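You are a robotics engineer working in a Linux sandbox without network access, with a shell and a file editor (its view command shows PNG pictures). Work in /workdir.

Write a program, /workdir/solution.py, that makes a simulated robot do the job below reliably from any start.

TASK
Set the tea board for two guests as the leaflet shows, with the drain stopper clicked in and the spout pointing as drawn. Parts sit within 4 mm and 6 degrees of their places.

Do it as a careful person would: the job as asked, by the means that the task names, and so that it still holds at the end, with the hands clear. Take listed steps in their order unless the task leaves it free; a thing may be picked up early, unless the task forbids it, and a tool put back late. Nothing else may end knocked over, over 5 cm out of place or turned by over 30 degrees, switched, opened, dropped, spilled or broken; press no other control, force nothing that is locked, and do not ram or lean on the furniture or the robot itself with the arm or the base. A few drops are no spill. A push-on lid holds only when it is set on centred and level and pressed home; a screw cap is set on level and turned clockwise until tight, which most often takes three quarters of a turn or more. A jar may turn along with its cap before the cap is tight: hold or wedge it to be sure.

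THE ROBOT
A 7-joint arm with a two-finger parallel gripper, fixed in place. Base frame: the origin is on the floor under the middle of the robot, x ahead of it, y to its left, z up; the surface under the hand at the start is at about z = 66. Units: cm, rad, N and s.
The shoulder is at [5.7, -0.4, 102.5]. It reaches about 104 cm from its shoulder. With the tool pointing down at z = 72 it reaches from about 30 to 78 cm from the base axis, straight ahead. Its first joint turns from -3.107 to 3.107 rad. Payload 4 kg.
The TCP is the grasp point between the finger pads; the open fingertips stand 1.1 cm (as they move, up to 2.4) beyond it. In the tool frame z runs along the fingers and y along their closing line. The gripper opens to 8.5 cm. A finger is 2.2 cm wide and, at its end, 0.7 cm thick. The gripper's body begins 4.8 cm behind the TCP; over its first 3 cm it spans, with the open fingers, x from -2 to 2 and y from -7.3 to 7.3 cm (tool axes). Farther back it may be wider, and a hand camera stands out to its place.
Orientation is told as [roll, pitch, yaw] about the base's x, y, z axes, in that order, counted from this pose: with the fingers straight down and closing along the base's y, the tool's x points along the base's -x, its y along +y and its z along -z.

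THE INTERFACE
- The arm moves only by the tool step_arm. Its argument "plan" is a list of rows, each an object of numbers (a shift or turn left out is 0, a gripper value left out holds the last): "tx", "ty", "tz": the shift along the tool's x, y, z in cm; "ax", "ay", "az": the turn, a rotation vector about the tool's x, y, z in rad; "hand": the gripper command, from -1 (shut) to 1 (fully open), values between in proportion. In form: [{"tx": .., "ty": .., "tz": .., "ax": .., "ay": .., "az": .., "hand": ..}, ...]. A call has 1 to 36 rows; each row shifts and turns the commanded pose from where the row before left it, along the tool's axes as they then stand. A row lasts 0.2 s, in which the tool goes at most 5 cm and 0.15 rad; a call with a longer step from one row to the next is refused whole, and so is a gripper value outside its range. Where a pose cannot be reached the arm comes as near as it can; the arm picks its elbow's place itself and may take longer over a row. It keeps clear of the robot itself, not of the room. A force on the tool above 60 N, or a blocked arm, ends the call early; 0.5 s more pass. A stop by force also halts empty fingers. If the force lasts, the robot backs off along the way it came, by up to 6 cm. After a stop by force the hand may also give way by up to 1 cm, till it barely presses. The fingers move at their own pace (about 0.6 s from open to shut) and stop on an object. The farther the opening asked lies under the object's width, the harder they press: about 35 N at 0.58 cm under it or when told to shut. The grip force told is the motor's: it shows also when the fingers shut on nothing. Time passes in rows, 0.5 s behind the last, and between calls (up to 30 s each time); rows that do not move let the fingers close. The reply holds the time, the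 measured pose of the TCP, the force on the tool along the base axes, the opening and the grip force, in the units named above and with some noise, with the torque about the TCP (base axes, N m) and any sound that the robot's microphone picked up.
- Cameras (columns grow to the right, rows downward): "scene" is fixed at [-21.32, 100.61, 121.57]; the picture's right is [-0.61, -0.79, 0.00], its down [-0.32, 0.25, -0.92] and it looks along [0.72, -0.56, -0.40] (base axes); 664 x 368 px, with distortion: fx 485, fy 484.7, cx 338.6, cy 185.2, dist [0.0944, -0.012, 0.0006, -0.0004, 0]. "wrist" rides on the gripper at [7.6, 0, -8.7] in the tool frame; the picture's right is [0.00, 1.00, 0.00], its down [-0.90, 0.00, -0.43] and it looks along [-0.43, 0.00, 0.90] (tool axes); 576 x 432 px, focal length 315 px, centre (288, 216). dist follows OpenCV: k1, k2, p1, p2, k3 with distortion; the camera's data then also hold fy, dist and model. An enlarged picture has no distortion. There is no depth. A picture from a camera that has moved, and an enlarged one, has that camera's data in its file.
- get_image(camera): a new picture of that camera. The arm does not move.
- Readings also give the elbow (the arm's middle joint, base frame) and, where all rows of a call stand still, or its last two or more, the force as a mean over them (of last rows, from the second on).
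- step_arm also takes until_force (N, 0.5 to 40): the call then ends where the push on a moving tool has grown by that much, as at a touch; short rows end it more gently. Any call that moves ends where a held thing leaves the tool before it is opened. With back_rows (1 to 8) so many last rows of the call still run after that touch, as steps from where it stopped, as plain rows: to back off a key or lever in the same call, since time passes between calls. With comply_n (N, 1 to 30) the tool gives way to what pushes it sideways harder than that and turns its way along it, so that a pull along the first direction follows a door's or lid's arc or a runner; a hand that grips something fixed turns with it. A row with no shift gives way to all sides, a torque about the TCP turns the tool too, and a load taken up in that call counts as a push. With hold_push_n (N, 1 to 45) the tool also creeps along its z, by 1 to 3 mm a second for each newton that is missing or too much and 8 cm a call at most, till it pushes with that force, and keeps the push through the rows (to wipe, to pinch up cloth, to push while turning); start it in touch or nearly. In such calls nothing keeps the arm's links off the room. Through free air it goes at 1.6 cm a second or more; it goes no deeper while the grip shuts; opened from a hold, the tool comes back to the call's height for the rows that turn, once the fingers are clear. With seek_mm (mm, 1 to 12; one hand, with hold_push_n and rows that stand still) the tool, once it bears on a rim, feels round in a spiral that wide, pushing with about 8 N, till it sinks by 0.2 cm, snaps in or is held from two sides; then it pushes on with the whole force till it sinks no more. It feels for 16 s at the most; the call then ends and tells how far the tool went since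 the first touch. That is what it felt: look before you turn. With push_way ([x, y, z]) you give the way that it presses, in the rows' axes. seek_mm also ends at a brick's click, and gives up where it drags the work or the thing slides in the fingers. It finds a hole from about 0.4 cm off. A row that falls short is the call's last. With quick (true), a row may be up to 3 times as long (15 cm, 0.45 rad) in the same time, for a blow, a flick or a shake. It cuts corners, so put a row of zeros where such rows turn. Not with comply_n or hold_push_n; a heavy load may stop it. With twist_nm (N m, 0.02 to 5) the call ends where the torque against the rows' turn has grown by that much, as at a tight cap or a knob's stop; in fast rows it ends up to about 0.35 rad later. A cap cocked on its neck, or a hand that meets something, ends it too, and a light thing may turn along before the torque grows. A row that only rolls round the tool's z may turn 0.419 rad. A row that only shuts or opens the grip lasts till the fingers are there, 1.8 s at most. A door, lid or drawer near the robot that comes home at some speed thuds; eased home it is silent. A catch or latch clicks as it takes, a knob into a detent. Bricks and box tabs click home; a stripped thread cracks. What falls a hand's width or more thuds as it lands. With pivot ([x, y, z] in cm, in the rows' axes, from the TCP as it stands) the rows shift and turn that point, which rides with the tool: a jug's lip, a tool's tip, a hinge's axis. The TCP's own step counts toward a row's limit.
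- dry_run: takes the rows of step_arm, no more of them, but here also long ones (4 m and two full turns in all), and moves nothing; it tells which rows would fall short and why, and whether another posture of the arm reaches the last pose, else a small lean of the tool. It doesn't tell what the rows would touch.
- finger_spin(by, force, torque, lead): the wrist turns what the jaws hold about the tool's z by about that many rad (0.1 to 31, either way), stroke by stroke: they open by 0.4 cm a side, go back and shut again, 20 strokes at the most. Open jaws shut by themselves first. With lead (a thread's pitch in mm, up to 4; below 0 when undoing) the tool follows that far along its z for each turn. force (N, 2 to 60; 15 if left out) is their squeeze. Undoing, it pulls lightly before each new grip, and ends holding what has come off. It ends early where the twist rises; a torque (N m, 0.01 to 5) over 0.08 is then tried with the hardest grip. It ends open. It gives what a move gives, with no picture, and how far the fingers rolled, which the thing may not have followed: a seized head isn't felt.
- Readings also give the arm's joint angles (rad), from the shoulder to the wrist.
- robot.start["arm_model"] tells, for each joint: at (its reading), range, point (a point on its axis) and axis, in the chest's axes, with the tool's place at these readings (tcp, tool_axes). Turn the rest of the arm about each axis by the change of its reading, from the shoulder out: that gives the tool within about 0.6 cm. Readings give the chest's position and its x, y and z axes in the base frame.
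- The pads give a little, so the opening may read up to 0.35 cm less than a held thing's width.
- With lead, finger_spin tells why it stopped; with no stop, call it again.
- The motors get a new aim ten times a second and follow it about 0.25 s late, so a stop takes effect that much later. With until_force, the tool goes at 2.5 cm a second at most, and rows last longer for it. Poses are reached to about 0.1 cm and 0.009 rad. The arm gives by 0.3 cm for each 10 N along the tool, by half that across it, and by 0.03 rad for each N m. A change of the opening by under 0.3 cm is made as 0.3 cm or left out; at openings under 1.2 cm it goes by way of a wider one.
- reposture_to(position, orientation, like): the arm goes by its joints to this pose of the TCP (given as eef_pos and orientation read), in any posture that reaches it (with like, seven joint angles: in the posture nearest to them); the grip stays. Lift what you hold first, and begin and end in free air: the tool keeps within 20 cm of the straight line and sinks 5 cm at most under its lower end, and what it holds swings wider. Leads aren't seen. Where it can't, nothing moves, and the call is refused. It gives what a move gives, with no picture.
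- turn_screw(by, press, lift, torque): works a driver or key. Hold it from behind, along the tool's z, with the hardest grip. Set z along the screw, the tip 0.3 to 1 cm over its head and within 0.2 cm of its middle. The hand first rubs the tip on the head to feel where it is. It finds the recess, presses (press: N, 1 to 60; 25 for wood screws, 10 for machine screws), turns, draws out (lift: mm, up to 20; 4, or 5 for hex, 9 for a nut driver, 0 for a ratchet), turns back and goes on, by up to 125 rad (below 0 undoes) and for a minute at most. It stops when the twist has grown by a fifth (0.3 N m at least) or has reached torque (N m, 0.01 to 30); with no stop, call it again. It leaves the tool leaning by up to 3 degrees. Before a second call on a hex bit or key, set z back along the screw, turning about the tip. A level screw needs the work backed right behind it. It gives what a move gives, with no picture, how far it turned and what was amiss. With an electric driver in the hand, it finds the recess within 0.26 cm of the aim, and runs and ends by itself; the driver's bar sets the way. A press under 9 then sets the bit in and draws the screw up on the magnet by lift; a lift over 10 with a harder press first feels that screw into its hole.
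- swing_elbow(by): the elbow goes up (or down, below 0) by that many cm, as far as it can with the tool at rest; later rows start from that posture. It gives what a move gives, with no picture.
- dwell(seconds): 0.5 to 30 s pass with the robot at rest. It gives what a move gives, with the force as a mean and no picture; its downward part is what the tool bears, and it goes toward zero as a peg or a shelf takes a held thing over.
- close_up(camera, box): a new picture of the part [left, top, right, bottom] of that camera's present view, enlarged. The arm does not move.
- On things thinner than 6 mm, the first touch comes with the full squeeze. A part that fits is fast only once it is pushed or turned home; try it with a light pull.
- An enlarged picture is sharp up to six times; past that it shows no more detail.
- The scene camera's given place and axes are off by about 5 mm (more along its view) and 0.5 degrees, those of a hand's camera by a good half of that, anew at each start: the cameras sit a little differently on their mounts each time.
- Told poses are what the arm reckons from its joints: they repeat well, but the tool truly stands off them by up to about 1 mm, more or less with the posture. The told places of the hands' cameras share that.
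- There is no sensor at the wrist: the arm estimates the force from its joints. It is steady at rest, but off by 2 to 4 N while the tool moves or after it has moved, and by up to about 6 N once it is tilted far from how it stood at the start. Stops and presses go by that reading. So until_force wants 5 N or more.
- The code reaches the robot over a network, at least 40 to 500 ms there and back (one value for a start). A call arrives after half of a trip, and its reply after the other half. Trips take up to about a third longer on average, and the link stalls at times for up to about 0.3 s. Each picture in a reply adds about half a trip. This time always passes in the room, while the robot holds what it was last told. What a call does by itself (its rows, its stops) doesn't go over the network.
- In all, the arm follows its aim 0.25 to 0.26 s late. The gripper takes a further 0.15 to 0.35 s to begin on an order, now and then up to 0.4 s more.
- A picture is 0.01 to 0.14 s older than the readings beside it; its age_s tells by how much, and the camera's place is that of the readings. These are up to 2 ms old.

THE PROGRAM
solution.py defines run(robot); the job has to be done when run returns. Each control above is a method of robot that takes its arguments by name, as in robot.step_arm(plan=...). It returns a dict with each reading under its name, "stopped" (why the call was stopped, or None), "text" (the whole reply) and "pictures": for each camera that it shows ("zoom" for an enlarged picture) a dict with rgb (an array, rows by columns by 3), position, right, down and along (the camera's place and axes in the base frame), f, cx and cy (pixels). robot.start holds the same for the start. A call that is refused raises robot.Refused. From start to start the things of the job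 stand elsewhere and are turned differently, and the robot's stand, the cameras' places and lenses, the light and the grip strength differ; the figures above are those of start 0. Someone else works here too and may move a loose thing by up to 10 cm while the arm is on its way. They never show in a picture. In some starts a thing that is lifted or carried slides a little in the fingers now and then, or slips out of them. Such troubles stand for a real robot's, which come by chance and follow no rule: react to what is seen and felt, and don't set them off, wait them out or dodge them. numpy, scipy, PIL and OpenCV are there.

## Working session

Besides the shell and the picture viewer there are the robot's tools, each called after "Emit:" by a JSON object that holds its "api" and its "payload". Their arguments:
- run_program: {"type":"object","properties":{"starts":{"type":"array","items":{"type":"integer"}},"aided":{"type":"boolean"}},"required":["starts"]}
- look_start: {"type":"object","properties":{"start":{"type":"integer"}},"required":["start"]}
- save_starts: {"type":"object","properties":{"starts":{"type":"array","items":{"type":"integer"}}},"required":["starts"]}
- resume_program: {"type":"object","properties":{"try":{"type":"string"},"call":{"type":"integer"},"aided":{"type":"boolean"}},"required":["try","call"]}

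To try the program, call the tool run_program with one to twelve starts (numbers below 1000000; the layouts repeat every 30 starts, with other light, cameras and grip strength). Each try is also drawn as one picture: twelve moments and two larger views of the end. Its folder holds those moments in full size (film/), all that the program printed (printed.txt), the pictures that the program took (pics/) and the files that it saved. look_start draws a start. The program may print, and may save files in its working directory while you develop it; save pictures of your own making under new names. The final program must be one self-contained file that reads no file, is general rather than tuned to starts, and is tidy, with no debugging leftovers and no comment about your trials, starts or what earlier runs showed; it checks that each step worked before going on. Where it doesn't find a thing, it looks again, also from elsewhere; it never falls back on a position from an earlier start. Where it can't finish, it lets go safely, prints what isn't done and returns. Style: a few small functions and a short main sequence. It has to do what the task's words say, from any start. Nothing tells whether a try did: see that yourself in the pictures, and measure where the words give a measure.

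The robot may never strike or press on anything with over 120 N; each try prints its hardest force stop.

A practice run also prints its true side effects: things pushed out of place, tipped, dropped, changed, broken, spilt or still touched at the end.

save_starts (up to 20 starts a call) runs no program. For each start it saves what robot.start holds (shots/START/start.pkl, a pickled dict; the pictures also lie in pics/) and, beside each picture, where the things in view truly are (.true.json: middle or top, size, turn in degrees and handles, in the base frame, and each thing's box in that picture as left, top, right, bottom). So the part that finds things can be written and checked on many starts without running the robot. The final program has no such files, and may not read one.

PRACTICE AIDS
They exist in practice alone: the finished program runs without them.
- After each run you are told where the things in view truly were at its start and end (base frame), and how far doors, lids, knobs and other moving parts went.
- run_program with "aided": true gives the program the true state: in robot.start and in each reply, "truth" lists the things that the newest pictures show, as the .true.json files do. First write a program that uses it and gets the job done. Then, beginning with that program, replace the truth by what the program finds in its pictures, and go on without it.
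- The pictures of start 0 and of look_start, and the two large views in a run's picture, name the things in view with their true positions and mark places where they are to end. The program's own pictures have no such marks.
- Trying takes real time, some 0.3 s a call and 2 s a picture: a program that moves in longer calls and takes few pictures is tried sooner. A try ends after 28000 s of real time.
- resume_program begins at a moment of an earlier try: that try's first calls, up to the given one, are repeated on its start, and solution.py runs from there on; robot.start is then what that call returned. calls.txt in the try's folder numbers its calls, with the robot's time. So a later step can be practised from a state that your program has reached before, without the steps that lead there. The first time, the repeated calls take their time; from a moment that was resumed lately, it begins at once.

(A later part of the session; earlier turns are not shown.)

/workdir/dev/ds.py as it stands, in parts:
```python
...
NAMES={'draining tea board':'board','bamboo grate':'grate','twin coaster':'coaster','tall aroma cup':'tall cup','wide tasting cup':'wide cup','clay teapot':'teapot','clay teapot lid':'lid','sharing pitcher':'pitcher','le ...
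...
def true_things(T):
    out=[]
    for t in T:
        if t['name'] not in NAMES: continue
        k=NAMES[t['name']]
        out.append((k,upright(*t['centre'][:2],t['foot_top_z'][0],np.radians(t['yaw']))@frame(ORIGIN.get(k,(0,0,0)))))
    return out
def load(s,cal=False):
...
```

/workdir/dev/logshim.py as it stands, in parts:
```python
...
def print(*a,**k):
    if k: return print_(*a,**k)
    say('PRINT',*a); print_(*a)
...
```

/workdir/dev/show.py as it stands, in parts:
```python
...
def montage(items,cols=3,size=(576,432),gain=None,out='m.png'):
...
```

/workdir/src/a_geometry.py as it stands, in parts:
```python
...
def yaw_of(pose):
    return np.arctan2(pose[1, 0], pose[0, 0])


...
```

```bash
cd /workdir; cat src/j_steps.py src/z_main.py; cat dev/logshim.py dev/truthshim.py dev/build.sh
```

```text
# ---------------------------------------------------------------- handling one part

@dataclass(eq=False)
class Place:
    kind: str
    spot: tuple             # in the frame of what the part stands on
    on: "Place" = None      # None is the board
    part: Thing = None

    def base(self, scene):
        return self.on.part if self.on else scene.board

    def pose(self, scene):
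        base = self.base(scene).pose
        return upright(*apply(base, self.spot), yaw_of(base))


def viewpoint(hand):
    """Where the hand looks from at what it grips in this pose."""
    return shifted(hand, -11 * hand[:3, 2])


def best_grasp(scene, place):
    """The best grasp of a part for the place, and the period of the yaws that it can be set down with."""
    parts = [place.part] if place.part else [thing for thing in scene.things
                                             if thing.kind == place.kind and not thing.base]
    for period in (SHAPES[place.kind].period, 0):
        grasps = [choose_grasp(part, place.pose(scene), period, scene.things) for part in parts]
        grasp = min(grasps, key=lambda one: one.cost)
        if grasp.hand is not None:
            break
    return grasp, period


def approach(scene, place):
    """Goes over a part for the place, till it is seen to stand where its grasp was chosen for."""
    scene.arm.set_opening(FULL_OPENING)
    for _ in range(6):
        grasp, period = best_grasp(scene, place)
        part, planned = grasp.part, grasp.part.pose
        if grasp.hand is None:
            draw_nearer(scene, part)
            continue
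        scene.travel(viewpoint(part.pose @ grasp.hand))
        view = scene.look()
        if not scene.measure(view, part):
            scene.search(part)
        elif not scene.update_around(view, part) and apart(planned, part.pose) < 0.5:
            return grasp, period
    raise Trouble(f"the {place.kind} could not be made out")


def pick_up(scene, grasp):
    arm, part = scene.arm, grasp.part
    hand = part.pose @ grasp.hand
    arm.set_opening(grasp.opening)
    above = shifted(hand, UP * (part.shape.height - grasp.grip.lowest + 1.5))
    arm.follow([shifted(above, UP * 3), above], 3)
    if not arm.follow([hand], 0.5, until_force=10):
        raise Trouble(f"the fingers met something on their way to the {part.kind}")
    arm.set_opening(0)
    if abs(arm.opening - grasp.grip.width) > 0.45:
        raise Trouble(f"the fingers did not close on the {part.kind}")
    held = np.linalg.inv(arm.pose) @ part.pose
    held[1, 3] = np.linalg.inv(grasp.hand)[1, 3]
    grasp.hand, part.base, arm.grasp = np.linalg.inv(held), None, grasp
    arm.rise(3, 0.8)
    check_held(arm)


def check_held(arm):
    if arm.opening < arm.grasp.grip.width - 0.6:
        raise Trouble(f"the {arm.grasp.part.kind} slipped out of the fingers")


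def line_up(scene, place, period):
    """Brings the held part over its place, by sight of both; gives the pose that it is to get."""
    arm, grasp = scene.arm, scene.arm.grasp
    target = choose_release(grasp, place.pose(scene), period, scene.things)
    turn = upright(0, 0, 0, yaw_of(target) - yaw_of(place.pose(scene)))
    scene.travel(shifted(target, UP * 3) @ grasp.hand)
    for _ in range(3):
        check_held(arm)
        view = scene.look()
        if not scene.measure_held(view):
            raise Trouble(f"the {place.kind} was not seen in the hand")
        if not scene.measure(view, place.base(scene)):
            raise Trouble(f"the {place.base(scene).kind} was not seen under the {place.kind}")
        target = place.pose(scene) @ turn
        if apart(target, grasp.part.pose) < 0.4 and lean_of(grasp.part.pose) < 0.04:
            break
        arm.follow([shifted(target, UP * 3) @ grasp.hand], 1.5)
    return target


def tip_in(scene, target):
    """Dips the grate's outer corner into the board, slides it home there and levels it."""
    arm, axes = scene.arm, scene.board.pose[:3, :3]
    signs = np.sign([(target[:3, 3] - scene.board.pose[:3, 3]) @ axes[:, 0], (SHOULDER - target[:3, 3]) @ axes[:, 1], 0])
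    way, corner = axes @ signs, axes @ (signs * (7.25, 9.5, 0))
    downhill = unit(axes @ (signs * (9.5, 7.25, 0)))
    tipped = nudged(target, np.r_[UP * 1.15, np.cross(UP, downhill) * 0.85 / (corner @ downhill)])
    poses = [shifted(tipped, UP * 1.2 - 0.3 * way), shifted(tipped, -0.3 * way), shifted(tipped, 0.2 * way),
             shifted(target, UP * 0.3 + 0.2 * way)]
    arm.follow([pose @ arm.grasp.hand for pose in poses], 0.2)


def lower(scene, target):
    """Lowers the held part till it bears on something; tells how far over the target that is."""
    arm, grasp = scene.arm, scene.arm.grasp
    if grasp.part.kind == "grate" and abs(wrap(yaw_of(target) - yaw_of(scene.board.pose), np.pi)) < 0.02:
        tip_in(scene, target)
    else:
        arm.follow([shifted(target, UP * 1.1) @ grasp.hand], 0.8)
        arm.follow([shifted(target, UP * 0.8) @ grasp.hand], 0.15)
    arm.touch(shifted(arm.pose, UP * (target[2, 3] - 1 - grasp.part.pose[2, 3])))
    return grasp.part.pose[2, 3] - target[2, 3]


def let_go(arm):
    """Opens the fingers a little and lifts them clear of the part."""
    part = arm.grasp.part
    arm.grasp = None
    arm.set_opening(min(arm.opening + RELEASE_GAP, FULL_OPENING))
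    arm.follow([drawn_in(shifted(arm.pose, UP * height)) for height in (0.5, 1.2, 2.2, 3.4, 4.6)], 1.5)
    part.pose = upright(*part.pose[:3, 3], yaw_of(part.pose))


def set_down(scene, place, period):
    arm, grasp = scene.arm, scene.arm.grasp
    for retry in (True, True, False):
        target = line_up(scene, place, period)
        height = lower(scene, target)
        check_held(arm)
        if height < 0.25 or not retry:
            break
        arm.rise(2, 0.8)
    hand = arm.pose
    let_go(arm)
    place.part, grasp.part.base = grasp.part, place.base(scene)
    grasp.part.pose[2, 3] = target[2, 3]
    arm.set_opening(FULL_OPENING)
    scene.travel(viewpoint(hand))


def error_of(scene, place):
    """How far the part is noted to be from its place, as a share of what is accepted."""
    target, part = place.pose(scene), place.part
    turn = wrap(yaw_of(part.pose) - yaw_of(target), part.shape.period) if part.shape.period else 0
    return max(apart(part.pose, target) / 0.25, abs(turn) / 0.055)


def sits_right(scene, place):
    """Looks at a part that was set down, and at what it stands on."""
    view, part = scene.look(), place.part
    scene.measure(view, scene.board)
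    if not scene.measure(view, part):
        scene.search(part)
        return False
    period = part.shape.period or 1e-6
    turn = yaw_of(part.pose) - yaw_of(place.pose(scene))
    part.pose = part.pose @ upright(0, 0, 0, wrap(turn, period) - turn)
    return error_of(scene, place) < 1


def press_home(scene, stopper):
    """Presses the stopper with the shut fingertips till it snaps in."""
    arm, snaps = scene.arm, scene.arm.snaps
    hand = fingertip_pose(apply(stopper.pose, UP * stopper.shape.height), scene.things)
    arm.set_opening(0)
    scene.travel(shifted(hand, UP * 1))
    arm.touch(shifted(hand, -UP * 0.6))
    for force in (28, 35, 42):
        if arm.snaps == snaps:
            arm.step([{}] * 15, hold_push_n=force, push_way=(-UP @ arm.pose[:3, :3]).tolist())
    arm.rise(3, 0.5)
    arm.rise(4)
    return arm.snaps > snaps


def fingertip_pose(point, things):
    """The easiest hand pose that has the shut fingertips' lowest edge on this point."""
    hands, tilts = [], []
    for tilt, azimuth in product(TILTS[:7], heading_of(point) + np.array([0, -0.6, 0.6])):
        axes = hand_axes(azimuth, tilt)
        hands.append(frame(point + axes @ (min(1.1, 5 * tilt), 0, -fingertip(0)), axes))
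        tilts.append(tilt)
    hands = np.array(hands)
    costs = pose_costs(np.array([shifted(hand, UP * 0.7) for hand in hands]), 0, things) + 3 * np.array(tilts)
    if not np.isfinite(costs.min()):
        raise Trouble("a fingertip cannot get there")
    return hands[costs.argmin()]


def draw_nearer(scene, part):
    """Draws a coaster that cannot be gripped toward the robot, with a fingertip in one of its hollows."""
    if part.kind != "coaster":
        raise Trouble(f"the {part.kind} cannot be gripped where it stands")
    arm, others = scene.arm, [thing for thing in scene.things if thing is not part]
    pulls = [-5 * np.array([np.cos(a), np.sin(a), 0]) for a in heading_of(part.pose[:3, 3]) + np.array([0, -0.5, 0.5])]
    pull = max(pulls, key=lambda way: min(clearance(part.points() + way, others).min(), 2))
    hollow = max(apply(part.pose, [(-2.7, 0, 0.95), (2.7, 0, 0.95)]), key=lambda point: point @ pull)
    hand = fingertip_pose(hollow + 0.3 * unit(pull), others)
    arm.set_opening(0)
    scene.travel(shifted(hand, UP * 1.5))
    arm.touch(shifted(hand, -UP * 0.5))
    arm.follow([shifted(arm.pose, UP * 0.05 + pull)], 0.4, until_force=10)
    arm.rise(4)
    arm.set_opening(FULL_OPENING)
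    part.pose = shifted(part.pose, pull)
    scene.travel(viewpoint(arm.pose))
    scene.search(part)


def fill(scene, place):
    """Gets a part into the place, with further tries where a step goes wrong."""
    for _ in range(5):
        try:
            grasp, period = approach(scene, place)
            pick_up(scene, grasp)
            set_down(scene, place, period)
            if sits_right(scene, place) and (place.kind != "stopper" or press_home(scene, place.part)):
                return
            print(f"the {place.kind} does not sit right yet")
        except Trouble as trouble:
            print(trouble)
            recover(scene)
    raise Trouble(f"the {place.kind} could not be set in its place")


def recover(scene):
    raise Trouble("no recovery")


# ---------------------------------------------------------------- the job

def leaflet_places():
    """The leaflet's steps in their order; x runs to the right and y to the back of the board."""
    teapot, pitcher = Place("teapot", (-7.5, 5.2, 5.5)), Place("pitcher", (4.0, 5.5, 5.5))
    coasters = [Place("coaster", (x, -5.6, 5.5)) for x in (-7.3, 7.3)]
    return [Place("stopper", (*DRAIN, 2.15)),
            Place("grate", (-7.3, 0, 4.55)), Place("grate", (7.3, 0, 4.55)),
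            teapot, Place("tortoise", (11.3, 5.5, 5.5)), pitcher,
            Place("lid", (0, 0, 4.5), teapot), Place("sieve", (0, 0, 5.0), pitcher),
            *coasters,
            *[Place(kind, (x, 0, 0.92), coaster)
              for kind, x in (("wide cup", 2.7), ("tall cup", -2.7)) for coaster in coasters]]


def run(robot):
    scene, places = Scene(Arm(robot)), leaflet_places()
    try:
        scene.survey()
        for place in places:
            fill(scene, place)
    except Trouble as trouble:
        print("not done:", trouble)


# ---- development only: logging
import pickle, traceback
NAMES={'draining tea board':'board','bamboo grate':'grate','twin coaster':'coaster','tall aroma cup':'tall cup','wide tasting cup':'wide cup','clay teapot':'teapot','clay teapot lid':'lid','sharing pitcher':'pitcher','leaf sieve':'sieve','clay tortoise':'tortoise','drain stopper':'stopper','leaflet':'leaflet'}
ORIGIN={'tortoise':(0,0.65,0),'leaflet':(0,-9.65,0),'teapot':(0.08,0,0)}
def true_things(T):
    out=[]
    for t in T:
        if t['name'] in NAMES:
            th=Thing(NAMES[t['name']],upright(*t['centre'][:2],t['foot_top_z'][0],np.radians(t['yaw']))@frame(ORIGIN.get(NAMES[t['name']],(0,0,0)))); th.raw=t; out.append(th)
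    return out
LOG=[]; DEV=open('dev.txt','w'); STATE={'clock':0,'truth':[],'n':0}
np.set_printoptions(precision=2,suppress=True)
def say(*a): print('%4d #%d'%(STATE['clock'],STATE['n']),*a,file=DEV,flush=True)
print_=print
def print(*a,**k):
    if k: return print_(*a,**k)
    say('PRINT',*a); print_(*a)
class Spy:
    def __init__(s,robot): s.r=robot; s.start=robot.start; s.Refused=robot.Refused
    def __getattr__(s,name):
        def call(**k):
            r=getattr(s.r,name)(**k); STATE['n']+=name!='dry_run'; STATE['clock']=r.get('clock',STATE['clock']); STATE['last']=r
            if 'joint angles' in r: STATE['joints']=r['joint angles']
            if r.get('stopped') and 'as was asked' not in r['stopped']: say('STOPPED',r['stopped'][:200],r.get('eef_pos'),r.get('joint angles'))
            if 'heard' in r: say('HEARD',r['heard'])
            if 'short' in r['text']: say('SHORT',[l[:200] for l in r['text'].split('\n') if 'short' in l],r.get('joint angles'))
            if name=='get_image': STATE['truth']=r.get('truth',[]); STATE['pic']=r['pictures']['wrist']
            return r
        return call
_look=Scene.look
def look(self):
    v=_look(self); import sys
    LOG.append(dict(tag=sys._getframe(1).f_code.co_name,pic=STATE['pic'],hand=self.arm.pose,opening=self.arm.opening,truth=STATE['truth'],mount=self.mount,n=STATE['n'],
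                    things=[(t.kind,t.pose.copy()) for t in self.things],held=self.arm.grasp.part.kind if self.arm.grasp else None))
    return v
Scene.look=look
def versus(thing):
    c=[t for t in true_things(STATE['truth']) if t.kind==thing.kind]
    if not c: return ''
    t=min(c,key=lambda t:apart(t.pose,thing.pose))
    return 'err %s yaw %.1f true tilt %d'%(thing.pose[:3,3]-t.pose[:3,3],np.degrees(wrap(yaw_of(thing.pose)-yaw_of(t.pose),thing.shape.period or 1e-6)),t.raw['tilt'])
_sfit=Scene.fit; SUP=[]
def sfit(self,*a,**k):
    f=_sfit(self,*a,**k); SUP.append(round(float(f.support),2)); return f
Scene.fit=sfit
_measure=Scene.measure
def measure(self,view,thing,*a,**k):
    import sys
    SUP.clear(); p=thing.pose; ok=_measure(self,view,thing,*a,**k); who=sys._getframe(1).f_code.co_name
    say('   ',who,thing.kind,'ok' if ok else 'MISSED',SUP,'moved',thing.pose[:3,3]-p[:3,3],versus(thing)); return ok
Scene.measure=measure
_held=Scene.measure_held
def held(self,view):
    thing=self.arm.grasp.part; SUP.clear(); p=thing.pose; ok=_held(self,view)
    say('    held',thing.kind,'ok' if ok else 'MISSED',SUP,'moved',thing.pose[:3,3]-p[:3,3],'lean %.1f'%np.degrees(lean_of(thing.pose)),versus(thing),'w',self.arm.opening); return ok
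Scene.measure_held=held
_pick=pick_up
def pick_up(scene,grasp):
    say('pick',grasp.part.kind,grasp.part.pose[:3,3],'tilt %.2f cost %.1f gap %.1f'%(np.arcsin(grasp.hand[2,0]),grasp.cost,grasp.opening-grasp.grip.width)); return _pick(scene,grasp)
_lower=lower
def lower(scene,target,*a):
    h=_lower(scene,target,*a); say('    touch %.2f'%h,(scene.arm.grasp.part.pose[:2,3]-target[:2,3]),np.array(STATE['joints'])); return h
_sits=sits_right
def sits_right(scene,place,*a):
    ok=_sits(scene,place,*a); say('    sits',place.kind,ok,'%.2f'%error_of(scene,place) if place.part else ''); return ok
_run=run
def run(robot):
    try: _run(Spy(robot))
    except Exception: say(traceback.format_exc()); print_('CRASH')
    finally: pickle.dump(LOG,open('log.pkl','wb'))
def survey(self):
    arm=self.arm; W=self.things=true_things(arm.robot.start['truth']); b=self.board=[t for t in W if t.kind=='board'][0]
    if not any(t.kind=='leaflet' for t in W): W.append(Thing('leaflet',upright(b.pose[0,3]+21,b.pose[1,3]+7,66,-np.pi/2)))
    h=heading_of(b.pose[:3,3]); views=[]
    arm.reposture(frame(b.pose[:3,3]+(-10*np.cos(h),-10*np.sin(h),42),hand_axes(h,0.6))); views.append(self.look())
    for t in true_things(STATE['truth']):
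        if t.kind=='leaflet': [w for w in W if w.kind=='leaflet'][0].pose=t.pose
    for da,z in ((-1.7,36),(0,28),(1.7,36)):
        az=h+da; R=hand_axes(az,.15)
        self.travel(frame(b.pose[:3,3]+[5*(np.cos(az)-np.cos(h)),5*(np.sin(az)-np.sin(h)),z+2.7]-R@CAMERA_PLACE,R)); views.append(self.look())
    self.mount,b.pose=calibrate(views,b.pose); say('mount',self.mount[:3,3],versus(b))
Scene.survey=survey
def search(self,part):
    self.look(); c=[t for t in true_things(STATE['truth']) if t.kind==part.kind and not any(o is not part and o.kind==t.kind and apart(o.pose,t.pose)<1 for o in self.things)]
    if not c: raise Trouble('not seen')
    t=min(c,key=lambda t:apart(t.pose,part.pose)); say('SEARCH',part.kind,part.pose[:3,3],'->',t.raw); part.pose=t.pose
    if t.raw['tilt']>20: raise Trouble('tipped')
Scene.search=search
Scene.update_around=lambda self,view,part: False
def recover(scene):
    arm=scene.arm; say('RECOVER',arm.pose[:3,3],arm.opening)
    if arm.grasp and arm.opening>arm.grasp.grip.width-0.6: raise Trouble('still held')
    part=arm.grasp.part if arm.grasp else None; arm.grasp=None
    arm.set_opening(8.5); arm.rise(7)
    if part: scene.search(part)
#!/bin/bash
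cd /workdir
cat src/[a-z]_*.py "$@" > solution.py
```

```bash
cd /workdir; cat dev/ds.py dev/t_det.py dev/logs.py dev/show.py; ls runs/009_start0 runs/009_start0/* | head -60; ls shots | head -30
```

```text
import pickle,sys,time,numpy as np,cv2,glob
sys.path.insert(0,'dev')
from show import montage
exec(''.join(open(f).read() for f in sorted(glob.glob('src/[a-f]_*.py'))))
NAMES={'draining tea board':'board','bamboo grate':'grate','twin coaster':'coaster','tall aroma cup':'tall cup','wide tasting cup':'wide cup','clay teapot':'teapot','clay teapot lid':'lid','sharing pitcher':'pitcher','leaf sieve':'sieve','clay tortoise':'tortoise','drain stopper':'stopper','leaflet':'leaflet'}
ORIGIN={'tortoise':(0,0.65,0),'leaflet':(0,-9.65,0),'teapot':(0.08,0,0)}
def true_things(T):
    out=[]
    for t in T:
        if t['name'] not in NAMES: continue
        k=NAMES[t['name']]
        out.append((k,upright(*t['centre'][:2],t['foot_top_z'][0],np.radians(t['yaw']))@frame(ORIGIN.get(k,(0,0,0)))))
    return out
def load(s,cal=False):
    d=pickle.load(open(f'runs/009_start{s}/views.pkl','rb'))
    tr=true_things([t for t in d['truth'] if t['name']!='leaflet']+[d['leaflet']])
    V={k:View(v,frame(v['p'],v['R']),8.53,np.eye(4)) for k,v in d.items() if len(k)==2}
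    if cal:
        m,b=calibrate([V[k] for k in ('c0','c1','c2','s5','s7','s4')],tr[0][1])
        print(s,'mount',m[:3,3].round(2),Rotation.from_matrix(m[:3,:3]).as_rotvec().round(4),'board',(b[:3,3]-tr[0][1][:3,3]).round(2),round(wrap(yaw_of(b)-yaw_of(tr[0][1])),4))
        V={k:View(v,frame(v['p'],v['R']),8.53,m) for k,v in d.items() if len(k)==2}
    return V,tr
def overlay(view,items,scale=1,gamma=0.7):
    im=np.clip(255*(view.rgb/np.percentile(view.rgb,99.5))**gamma,0,255).astype('uint8').copy()
    im[view.free==0]=im[view.free==0]//2+np.uint8([0,0,90])
    im=cv2.resize(im,None,fx=scale,fy=scale,interpolation=cv2.INTER_CUBIC)
    for k,pose in items:
        sc=Scan(view,SHAPES[k].edges,pose,0.1)
        for u,v in (view.pixels(sc.points)+.5)*scale: cv2.circle(im,(int(u),int(v)),1 if scale>1 else 0,(255,0,255),-1)
    return im
from ds import *
import collections
from multiprocessing import Pool
def job(s):
    cv2.setNumThreads(1)
    V,tr=load(s,True); R=[]; t0=time.time()
    for name,v in V.items():
        fields={}
        for k,sh in SHAPES.items():
            fs=detect(v,k,66.,fields); mine=[p for kk,p in tr if kk==k]
            hit=set()
            for f in fs:
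                j=int(np.argmin([apart(f.pose,p) for p in mine])); e=apart(f.pose,mine[j]); dy=abs(wrap(yaw_of(f.pose)-yaw_of(mine[j]),sh.period)) if sh.period else 0
                ok=e<0.6 and dy<0.15
                if ok: hit.add(j)
                near=min(tr,key=lambda t:apart(t[1],f.pose))
                R.append((k,'T' if ok else 'F',f.support,f.in_view,e,s,name,near[0],round(apart(near[1],f.pose),1),dy))
            for j,p in enumerate(mine):
                vis=v.shows(apply(p,sh.edges[:,:3])).mean()
                if j not in hit and vis>0.85: R.append((k,'M',0,vis,0,s,name,v.pixels(p[:3,3]).round(),0,0))
    print('time/view',(time.time()-t0)/len(V))
    return R
if __name__=='__main__':
    R=sum(Pool(2).map(job,range(10)),[])
    np.set_printoptions(precision=2,suppress=True,linewidth=200)
    for k in SHAPES:
        T=[r for r in R if r[0]==k and r[1]=='T' and r[3]>0.6]; F=sorted([r for r in R if r[0]==k and r[1]=='F' and r[3]>0.6],key=lambda r:-r[2]); M=[r for r in R if r[0]==k and r[1]=='M']
        print(k,len(T),'sup',np.percentile([r[2] for r in T],[0,5,50]),'err',np.percentile([r[4] for r in T],[50,90,100]),'miss',len(M),[(r[5],r[6],*map(int,r[7])) for r in M[:5]])
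        print('     F',[(round(float(r[2]),2),r[5],r[6],r[7],float(r[8])) for r in F[:5]])
from ds import *
np.set_printoptions(precision=2,suppress=True,linewidth=200)
def load_log(run):
    L=pickle.load(open(run+'/log.pkl','rb'))
    for l in L:
        raw=[t for t in l['truth'] if t['name'] in NAMES]
        l['W']=[Thing(k,p) for k,p in true_things(raw)]
        for t,r in zip(l['W'],raw): t.tilt=r['tilt']
        l['run']=run
    return L
def view_of(l,m=None): return View(l['pic'],l['hand'],l['opening'],l['mount'] if m is None else m)
import sys,pickle,numpy as np,cv2
from PIL import Image
def montage(items,cols=3,size=(576,432),gain=None,out='m.png'):
    ims=[]
    for k,im in items:
        im=cv2.resize(im,size,interpolation=cv2.INTER_AREA).astype(float)
        g=gain or min(3,215/np.percentile(im,99))
        im=np.clip(im*g,0,255).astype('uint8').copy()
        cv2.putText(im,str(k),(4,16),0,0.5,(255,255,0),1)
        ims.append(im)
    while len(ims)%cols: ims.append(np.zeros_like(ims[0]))
    Image.fromarray(np.vstack([np.hstack(ims[i:i+cols]) for i in range(0,len(ims),cols)])).save(out)
if __name__=='__main__':
    d=pickle.load(open(sys.argv[1],'rb')); print(list(d))
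    ks=sys.argv[2:] or list(d)
    montage([(k,d[k]['rgb']) for k in ks])
runs/009_start0/calls.txt
runs/009_start0/film.png
runs/009_start0/printed.txt
runs/009_start0/solution.py
runs/009_start0/views.pkl

runs/009_start0:
calls.txt
film
film.png
pics
printed.txt
solution.py
views.pkl

runs/009_start0/film:
00_0s.png
01_8s.png
02_8s.png
03_15s.png
04_22s.png
05_30s.png
06_30s.png
07_37s.png
08_47s.png
09_52s.png
10_52s.png
11_57s.png

runs/009_start0/pics:
000_scene.json
000_scene.png
000_wrist.json
000_wrist.png
003_wrist.json
003_wrist.png
005_wrist.json
005_wrist.png
008_wrist.json
008_wrist.png
010_wrist.json
010_wrist.png
013_wrist.json
013_wrist.png
015_wrist.json
015_wrist.png
018_wrist.json
018_wrist.png
020_wrist.json
020_wrist.png
023_wrist.json
023_wrist.png
025_zoom.json
025_zoom.png
028_wrist.json
028_wrist.png
031_wrist.json
031_wrist.png
033_wrist.json
033_wrist.png
0
1
10
11
12
13
14
15
16
17
18
19
2
3
4
5
6
7
8
9
```

View /workdir/start0/pics/000_scene.png

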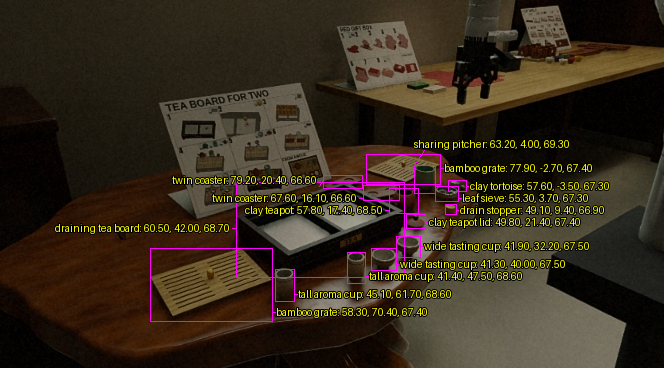

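View /workdir/start0/pics/000_wrist.png

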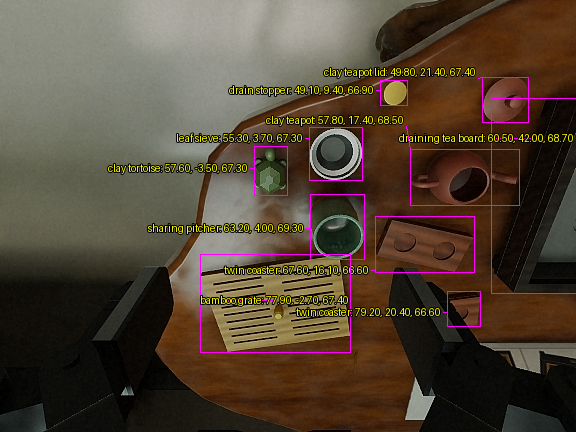

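```bash
cd /workdir; cat runs/009_start0/solution.py | head -70; cat dev/t_plan.py; cat dev/t_par.py | head -50
```

```text
import numpy as np
from scipy.spatial.transform import Rotation as Rot
DOWN = np.diag([-1.0, 1.0, -1.0])
CAM_T = np.array([7.6, 0, -8.7])
def rot(rpy): return Rot.from_euler('xyz', rpy).as_matrix() @ DOWN
class Arm:
    def __init__(s, robot):
        s.r = robot; s.last = robot.start
        s.p = np.array(s.last['eef_pos'], float); s.R = rot(s.last['orientation'])
    def sync(s, rep):
        s.last = rep; s.p = np.array(rep['eef_pos'], float); s.R = rot(rep['orientation']); return rep
    def rows(s, p, R, v=4.0, w=0.14, hand=None):
        d = np.array(p, float) - s.p
        rv = Rot.from_matrix(s.R.T @ R).as_rotvec()
        n = max(1, int(np.ceil(max(np.linalg.norm(d) / v, np.linalg.norm(rv) / w))))
        out = []; Rc = s.R
        for i in range(n):
            t = Rc.T @ d / n
            row = dict(tx=t[0], ty=t[1], tz=t[2], ax=rv[0] / n, ay=rv[1] / n, az=rv[2] / n)
            if hand is not None: row['hand'] = hand
            out.append({k: float(x) for k, x in row.items()})
            Rc = Rc @ Rot.from_rotvec(rv / n).as_matrix()
        return out
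    def go(s, p, R=None, v=4.0, w=0.14, hand=None, **kw):
        R = s.R if R is None else R
        rows = s.rows(p, R, v, w, hand)
        for i in range(0, len(rows), 36):
            rep = s.sync(s.r.step_arm(plan=rows[i:i + 36], **kw))
        return rep
def proj(pic, P):
    d = np.asarray(P, float) - pic['position']
    z = d @ pic['along']
    return np.stack([pic['cx'] + pic['f'] * (d @ pic['right']) / z, pic['cy'] + pic['f'] * (d @ pic['down']) / z], -1)
def zoom_at(robot, pic, P, half):
    u, v = proj(pic, P)
    z = (np.asarray(P, float) - pic['position']) @ pic['along']
    h = half * pic['f'] / z
    box = [u - h * 4 / 3, v - h, u + h * 4 / 3, v + h]
    box = [int(max(0, box[0])), int(max(0, box[1])), int(min(576, box[2])), int(min(432, box[3]))]
    return robot.close_up(camera='wrist', box=box)['pictures']['zoom']
def look(a, P, dist, elev, yaw, **kw):
    """camera at dist from P, elev rad above horizontal, looking along yaw"""
    d = np.array([np.cos(elev) * np.cos(yaw), np.cos(elev) * np.sin(yaw), -np.sin(elev)])
    R = rot([0, -(np.pi / 2 - elev - 0.443), yaw])
    return a.go(np.asarray(P) - d * dist - R @ CAM_T, R, **kw)
def campose(a):
    ax = np.array([[0, 1, 0], [-0.9034, 0, -0.4288], [-0.4288, 0, 0.9034]])
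    return dict(position=a.p + a.R @ CAM_T, right=a.R @ ax[0], down=a.R @ ax[1], along=a.R @ ax[2], f=315.4, cx=288., cy=216.)
def hand_rot(az, tilt):
    """camera side towards azimuth az; fingers lean towards az by tilt"""
    return rot([0, tilt, az + np.pi])
def look2(a, P, dist, elev, az, **kw):
    d = np.array([np.cos(elev) * np.cos(az), np.cos(elev) * np.sin(az), -np.sin(elev)])
    R = hand_rot(az, np.pi / 2 - elev + 0.443)
    return a.go(np.asarray(P) - d * dist - R @ CAM_T, R, **kw)
def zoom_scene(robot, P, half):
    pic = robot.start['pictures']['scene']
    u, v = proj(pic, P)
    z = (np.asarray(P, float) - pic['position']) @ pic['along']
    h = half * pic['f'] / z
    return robot.close_up(camera='scene', box=[int(max(0,u - h*1.8)), int(max(0,v - h)), int(u + h*1.8), int(v + h)])['pictures']['zoom']
import pickle,time
def st(n,rep): print(n,rep['eef_pos'],rep['orientation'],rep['joint angles'],rep['stopped'],rep['clock'],round(time.time()%1000))
def goto(a,cam,az,tilt,first=False,like=None):
    R=hand_rot(az,tilt); p=np.array(cam)-R@CAM_T
    if first:
        o=Rot.from_matrix(R@DOWN).as_euler('xyz')
        rep=a.sync(a.r.reposture_to(position=[float(x) for x in p],orientation=[float(x) for x in o],like=[az,0.4,0,1.6,0,0.8,0]))
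    else: rep=a.go(p,R)
    if np.linalg.norm(a.p-p)>0.5: st('OFF %s'%p,rep)
from ds import *
import json
exec(open('src/g_grasp.py').read())
def truth(s):
    T={}
    for f in sorted(glob.glob(f'shots/{s}/**/*.true.json',recursive=True)):
        for t in json.load(open(f))['things']: T[t['name'],round(t['centre'][0]),round(t['centre'][1])]=t
    T=list(T.values())
    if s<10: T=[t for t in T if t['name']!='leaflet']+[pickle.load(open(f'runs/009_start{s}/views.pkl','rb'))['leaflet']]
    W=[Thing(k,p) for k,p in true_things(T)]; b=[t for t in W if t.kind=='board'][0]
    if not any(t.kind=='leaflet' for t in W): W.append(Thing('leaflet',upright(b.pose[0,3]+21,b.pose[1,3]+7,66,-np.pi/2)))
    return W,b
STEPS=[('stopper',7.5,3,2.1),('grate',-7.3,0,4.6),('grate',7.3,0,4.6),('teapot',-7.5,5.2,5.5),('tortoise',11.3,5.5,5.5),('pitcher',4,5.5,5.5),('lid',-7.5,5.2,10),('sieve',4,5.5,10.6),('coaster',-7.3,-5.6,5.5),('coaster',7.3,-5.6,5.5),('wide cup',-4.6,-5.6,6.5),('wide cup',10,-5.6,6.5),('tall cup',-10,-5.6,6.5),('tall cup',4.6,-5.6,6.5)]
if __name__=='__main__':
  for s in range(20):
    W,b=truth(s)
    done=[]; out=[]; t0=time.time()
    for k,x,y,z in STEPS:
        tg=b.pose@upright(x,y,z)
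        g=min([choose_grasp(p,tg,p.shape.period,W) for p in W if p.kind==k and p not in done],key=lambda g:g.cost); p=g.part; tag=''
        if g.hand is None:
            g=choose_grasp(p,tg,0,W); tag='ANY'
        if g.hand is None: out.append(k+' NONE %s'%p.pose[:2,3])
        else:
            hand=p.pose@g.hand; tilt=np.arcsin(g.hand[2,0]); az=wrap(np.arctan2(hand[0,1],-hand[1,1])-heading_of(hand[:3,3]))
            if abs(tilt)>0.4 or tag or g.grip.cost or g.opening<g.grip.width+1.5 or abs(az)>2: out.append(f"{k} {tag} c{g.cost:.1f}/t{tilt:.2f}/a{az:.1f}/g{g.opening-g.grip.width:.1f}/{g.grip.cost}")
        p.pose=tg; done.append(p)
    print(s,' | '.join(out),round(time.time()-t0))
from logs import *
from scipy.optimize import minimize
def gather(kind,dmax=30,runs='runs/013_*',tiltmax=0):
    out=[]
    for run in sorted(glob.glob(runs)):
        for l in load_log(run)[1:]:
            for t in l['W']:
                if t.kind!=kind or t.tilt>tiltmax: continue
                v=view_of(l) if l['tag']!='survey' else None
                if v is None or np.linalg.norm(t.pose[:3,3]-v.pose[:3,3])>dmax: continue
                cov=[o for o in l['W'] if o is not t]
                f=fit(v,t.shape,t.pose,(.15,.15,.02,0,0,.004 if kind in('teapot','tortoise') else .01),cov)
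                if f.in_view>(0.3 if kind=='board' else 0.55): out.append((v,f.pose,cov))
    return out
def tune(data,model,x0,step,names):
    x=np.array(x0,float); step=np.array(step,float)
    def score(x):
        E=np.vstack(model(*x)); s=[]
        for v,p,cov in data:
            sc=Scan(v,E,p,0.05); s.append(sc.pairs(np.zeros(sc.count))[1].mean() if sc.count>5 else 0)
        return np.mean(s)
    best=score(x); print('start',round(best,3),len(data))
    for rnd in range(5):
        for i in range(len(x)):
            for d in (1,-1):
                while True:
                    y=x.copy(); y[i]+=d*step[i]; s=score(y)
                    if s>best+1e-4: x,best=y,s
                    else: break
        step*=0.6
    print(dict(zip(names.split(),x.round(2).tolist())),round(best,3)); return x
if __name__=='__main__':
  k=sys.argv[1]
  if k=='teapot':
    D=gather('teapot')[::2]
    tune(D,lambda r,z,o:[ring(r,z,count=40,offset=o)],[.3,2.5,2.72],[.1,.1,.05],'r z o')
    tune(D,lambda a,b,c,d,r,y:[rod((a,y,b),(a-1.3,y,d),r,10)],[-3.6,2.8,0,4.3,.42,0],[1e-9,.15,1e-9,.15,.04,.04],'x0 z0 - z1 r y')
    tune(D,lambda x,z,r,y:[rod((x,y,z),(x+1,y,z),r,10)],[3.3,3.7,.3,0],[1e-9,.15,.04,.04],'x z r y')
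    def handle(x,z,R,r):
        a=np.linspace(-1.9,1.9,14); c,s=np.cos(a),np.sin(a); E=np.c_[x+R*c,0*a,z+R*s,-s,0*a,c,r+0*a]
        return [E,E*[1,1,1,1,1,1,-1]]
    tune(D,handle,[3.9,2.6,1.2,.3],[.15,.15,.1,.04],'x z R r')
  if k=='grate':
    D=gather('grate',26)[::3]
    tune(D,lambda x,y,z:[oblong(x,y,z,.5)],[7.25,9.5,.9],[.04,.04,.06],'x y z')
    def slots(p,w,y0,y1,z):
        edges=[]
        for x in p*np.arange(-4,5):
            for side in (-1,1):
                edges+=[line((x+dx,side*y0,z),(x+dx,side*y1,z),3) for dx in (-w,w)]
```

```bash
cd /workdir; cat > dev/t_lay.py <<'E'
from ds import *
import json
import PIL.Image
ims=[]
for s in range(20):
    d=pickle.load(open(f'shots/{s}/start.pkl','rb'))
    T={}
    for f in glob.glob(f'shots/{s}/pics/*.true.json'):
        j=json.load(open(f)); j=j if isinstance(j,list) else j.get('things',j)
        for t in j: T[t['name'],tuple(t['centre'])]=t
    W=true_things(T.values())
    b=[p for k,p in W if k=='board'][0]
    P=np.array([p[:2,3] for k,p in W if k not in('leaflet',)])
    az=np.degrees(np.arctan2(P[:,1],P[:,0]-6)); r=np.hypot(P[:,1],P[:,0]-6)
    print(s,len(W),'board',b[:2,3].round(0),round(np.degrees(yaw_of(b))),'az',az.min().round(),az.max().round(),'r',r.min().round(),r.max().round(),'rel x',(P-b[:2,3]).min(0).round(),(P-b[:2,3]).max(0).round(),'start',d['eef_pos'],set(t['name'] for t in T.values())-set(NAMES))
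E
python3 dev/t_lay.py
```

```text
0 15 board [60. 42.] -90 az -4.0 58.0 r 44.0 88.0 rel x [-19. -46.] [19. 28.] start [54.27, -1.73, 93.42] set()
1 15 board [56. 37.] -90 az -10.0 57.0 r 38.0 84.0 rel x [-17. -46.] [21. 33.] start [51.74, -11.17, 94.4] set()
2 15 board [56. 32.] -90 az -15.0 52.0 r 36.0 78.0 rel x [-17. -47.] [19. 29.] start [52.92, -4.2, 99.1] set()
3 15 board [56. 37.] -90 az -7.0 58.0 r 40.0 83.0 rel x [-18. -46.] [21. 32.] start [34.73, 42.19, 92.24] set()
4 15 board [56. 42.] -90 az -2.0 61.0 r 38.0 91.0 rel x [-18. -44.] [19. 29.] start [16.59, 42.93, 96.88] set()
5 15 board [56. 27.] -90 az -18.0 58.0 r 36.0 74.0 rel x [-19. -42.] [22. 30.] start [33.67, 41.58, 96.44] set()
6 15 board [60. 42.] -90 az -4.0 57.0 r 42.0 93.0 rel x [-19. -46.] [21. 34.] start [27.92, 40.18, 94.68] set()
7 15 board [56. 42.] -90 az -2.0 63.0 r 39.0 92.0 rel x [-18. -45.] [20. 31.] start [54.22, -3.7, 98.39] set()
8 15 board [60. 37.] -90 az -8.0 53.0 r 43.0 85.0 rel x [-19. -45.] [27. 30.] start [46.5, 24.11, 94.21] set()
9 15 board [60. 40.] 90 az -9.0 58.0 r 38.0 86.0 rel x [-24. -48.] [15. 28.] start [48.72, 17.98, 100.15] set()
10 15 board [50. 37.] -90 az -10.0 62.0 r 34.0 83.0 rel x [-19. -46.] [20. 32.] start [22.38, 48.28, 97.13] set()
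11 16 board [56. 32.] -90 az -14.0 55.0 r 37.0 81.0 rel x [-17. -46.] [22. 31.] start [51.49, 17.44, 93.48] set()
12 15 board [66. 32.] -90 az -11.0 49.0 r 46.0 86.0 rel x [-19. -45.] [21. 33.] start [22.33, 39.08, 98.57] set()
13 15 board [60. 32.] -90 az -11.0 53.0 r 40.0 86.0 rel x [-18. -47.] [22. 37.] start [54.47, -12.34, 98.05] set()
14 15 board [60. 42.] -90 az -2.0 58.0 r 41.0 87.0 rel x [-20. -44.] [20. 32.] start [50.17, 9.78, 102.77] set()
15 15 board [50. 27.] -90 az -20.0 61.0 r 29.0 82.0 rel x [-19. -44.] [22. 38.] start [42.15, 11.37, 93.81] set()
16 15 board [56. 37.] -90 az -10.0 58.0 r 37.0 78.0 rel x [-19. -45.] [21. 29.] start [30.11, 47.52, 91.86] set()
17 15 board [66. 27.] -90 az -16.0 47.0 r 44.0 83.0 rel x [-18. -42.] [21. 34.] start [53.98, -15.47, 98.61] set()
18 15 board [60. 42.] -90 az -4.0 56.0 r 45.0 86.0 rel x [-19. -46.] [19. 29.] start [33.64, 37.23, 97.36] set()
19 15 board [57. 38.] 87 az -12.0 59.0 r 35.0 84.0 rel x [-26. -47.] [16. 33.] start [21.52, 40.62, 95.92] set()
```

```bash
cd /workdir; sed -n 70,120p runs/009_start0/solution.py; python3 dev/show.py 2>/dev/null; cat > /tmp/a.py <<'E'
import sys; sys.path.insert(0,'dev')
from show import *
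d=pickle.load(open('runs/009_start6/views.pkl','rb'))
montage([(k,d[k]['rgb']) for k in d if len(k)==2],cols=4,size=(432,324))
E
python3 /tmp/a.py
```

```text
    if np.linalg.norm(a.p-p)>0.5: st('OFF %s'%p,rep)
def run(robot):
    a=Arm(robot); out={}
    def snap(k):
        rep=robot.get_image(camera='wrist'); out[k]=dict(rep['pictures']['wrist'],truth=rep['truth'],p=a.p,R=a.R); return rep['truth']
    T={t['name']:t for t in robot.start['truth']}; out['truth']=robot.start['truth']
    for k,(az,r,z,t) in enumerate([(65,43,108,.3),(30,43,108,.3),(-5,43,108,.3),(-12,73,108,.3),(12,73,108,.3),(36,73,108,.3),(60,73,108,.3),(45,58,124,.6),(10,58,124,.6)]):
        az=np.radians(az); goto(a,[6+r*np.cos(az),r*np.sin(az),z],az,t,k==0)
        for x in snap('s%d'%k): T[x['name']]=x
    b=np.array(T['draining tea board']['centre']); az0=np.arctan2(b[1],b[0]-6)
    if 'leaflet' in T:
        l=T['leaflet']; out['leaflet']=l
        goto(a,[b[0],b[1],106],0.2,0.9)
        P=np.array(l['centre'])+Rot.from_euler('z',l['yaw'],degrees=True).apply([13.6,-7,-8.3])
        try: out['plan']=zoom_at(robot,campose(a),P,5)
        except Exception as e: print(e)
    for k,da in enumerate((-1.7,0,1.7)):
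        az=az0+da; u=np.array([np.cos(az),np.sin(az),0])
        goto(a,b-5*np.array([np.cos(az0),np.sin(az0),0])+u*5+[0,0,36],az,0.15)
        snap('c%d'%k)
    print(out.get('leaflet'))
    pickle.dump(out,open('views.pkl','wb'))
```

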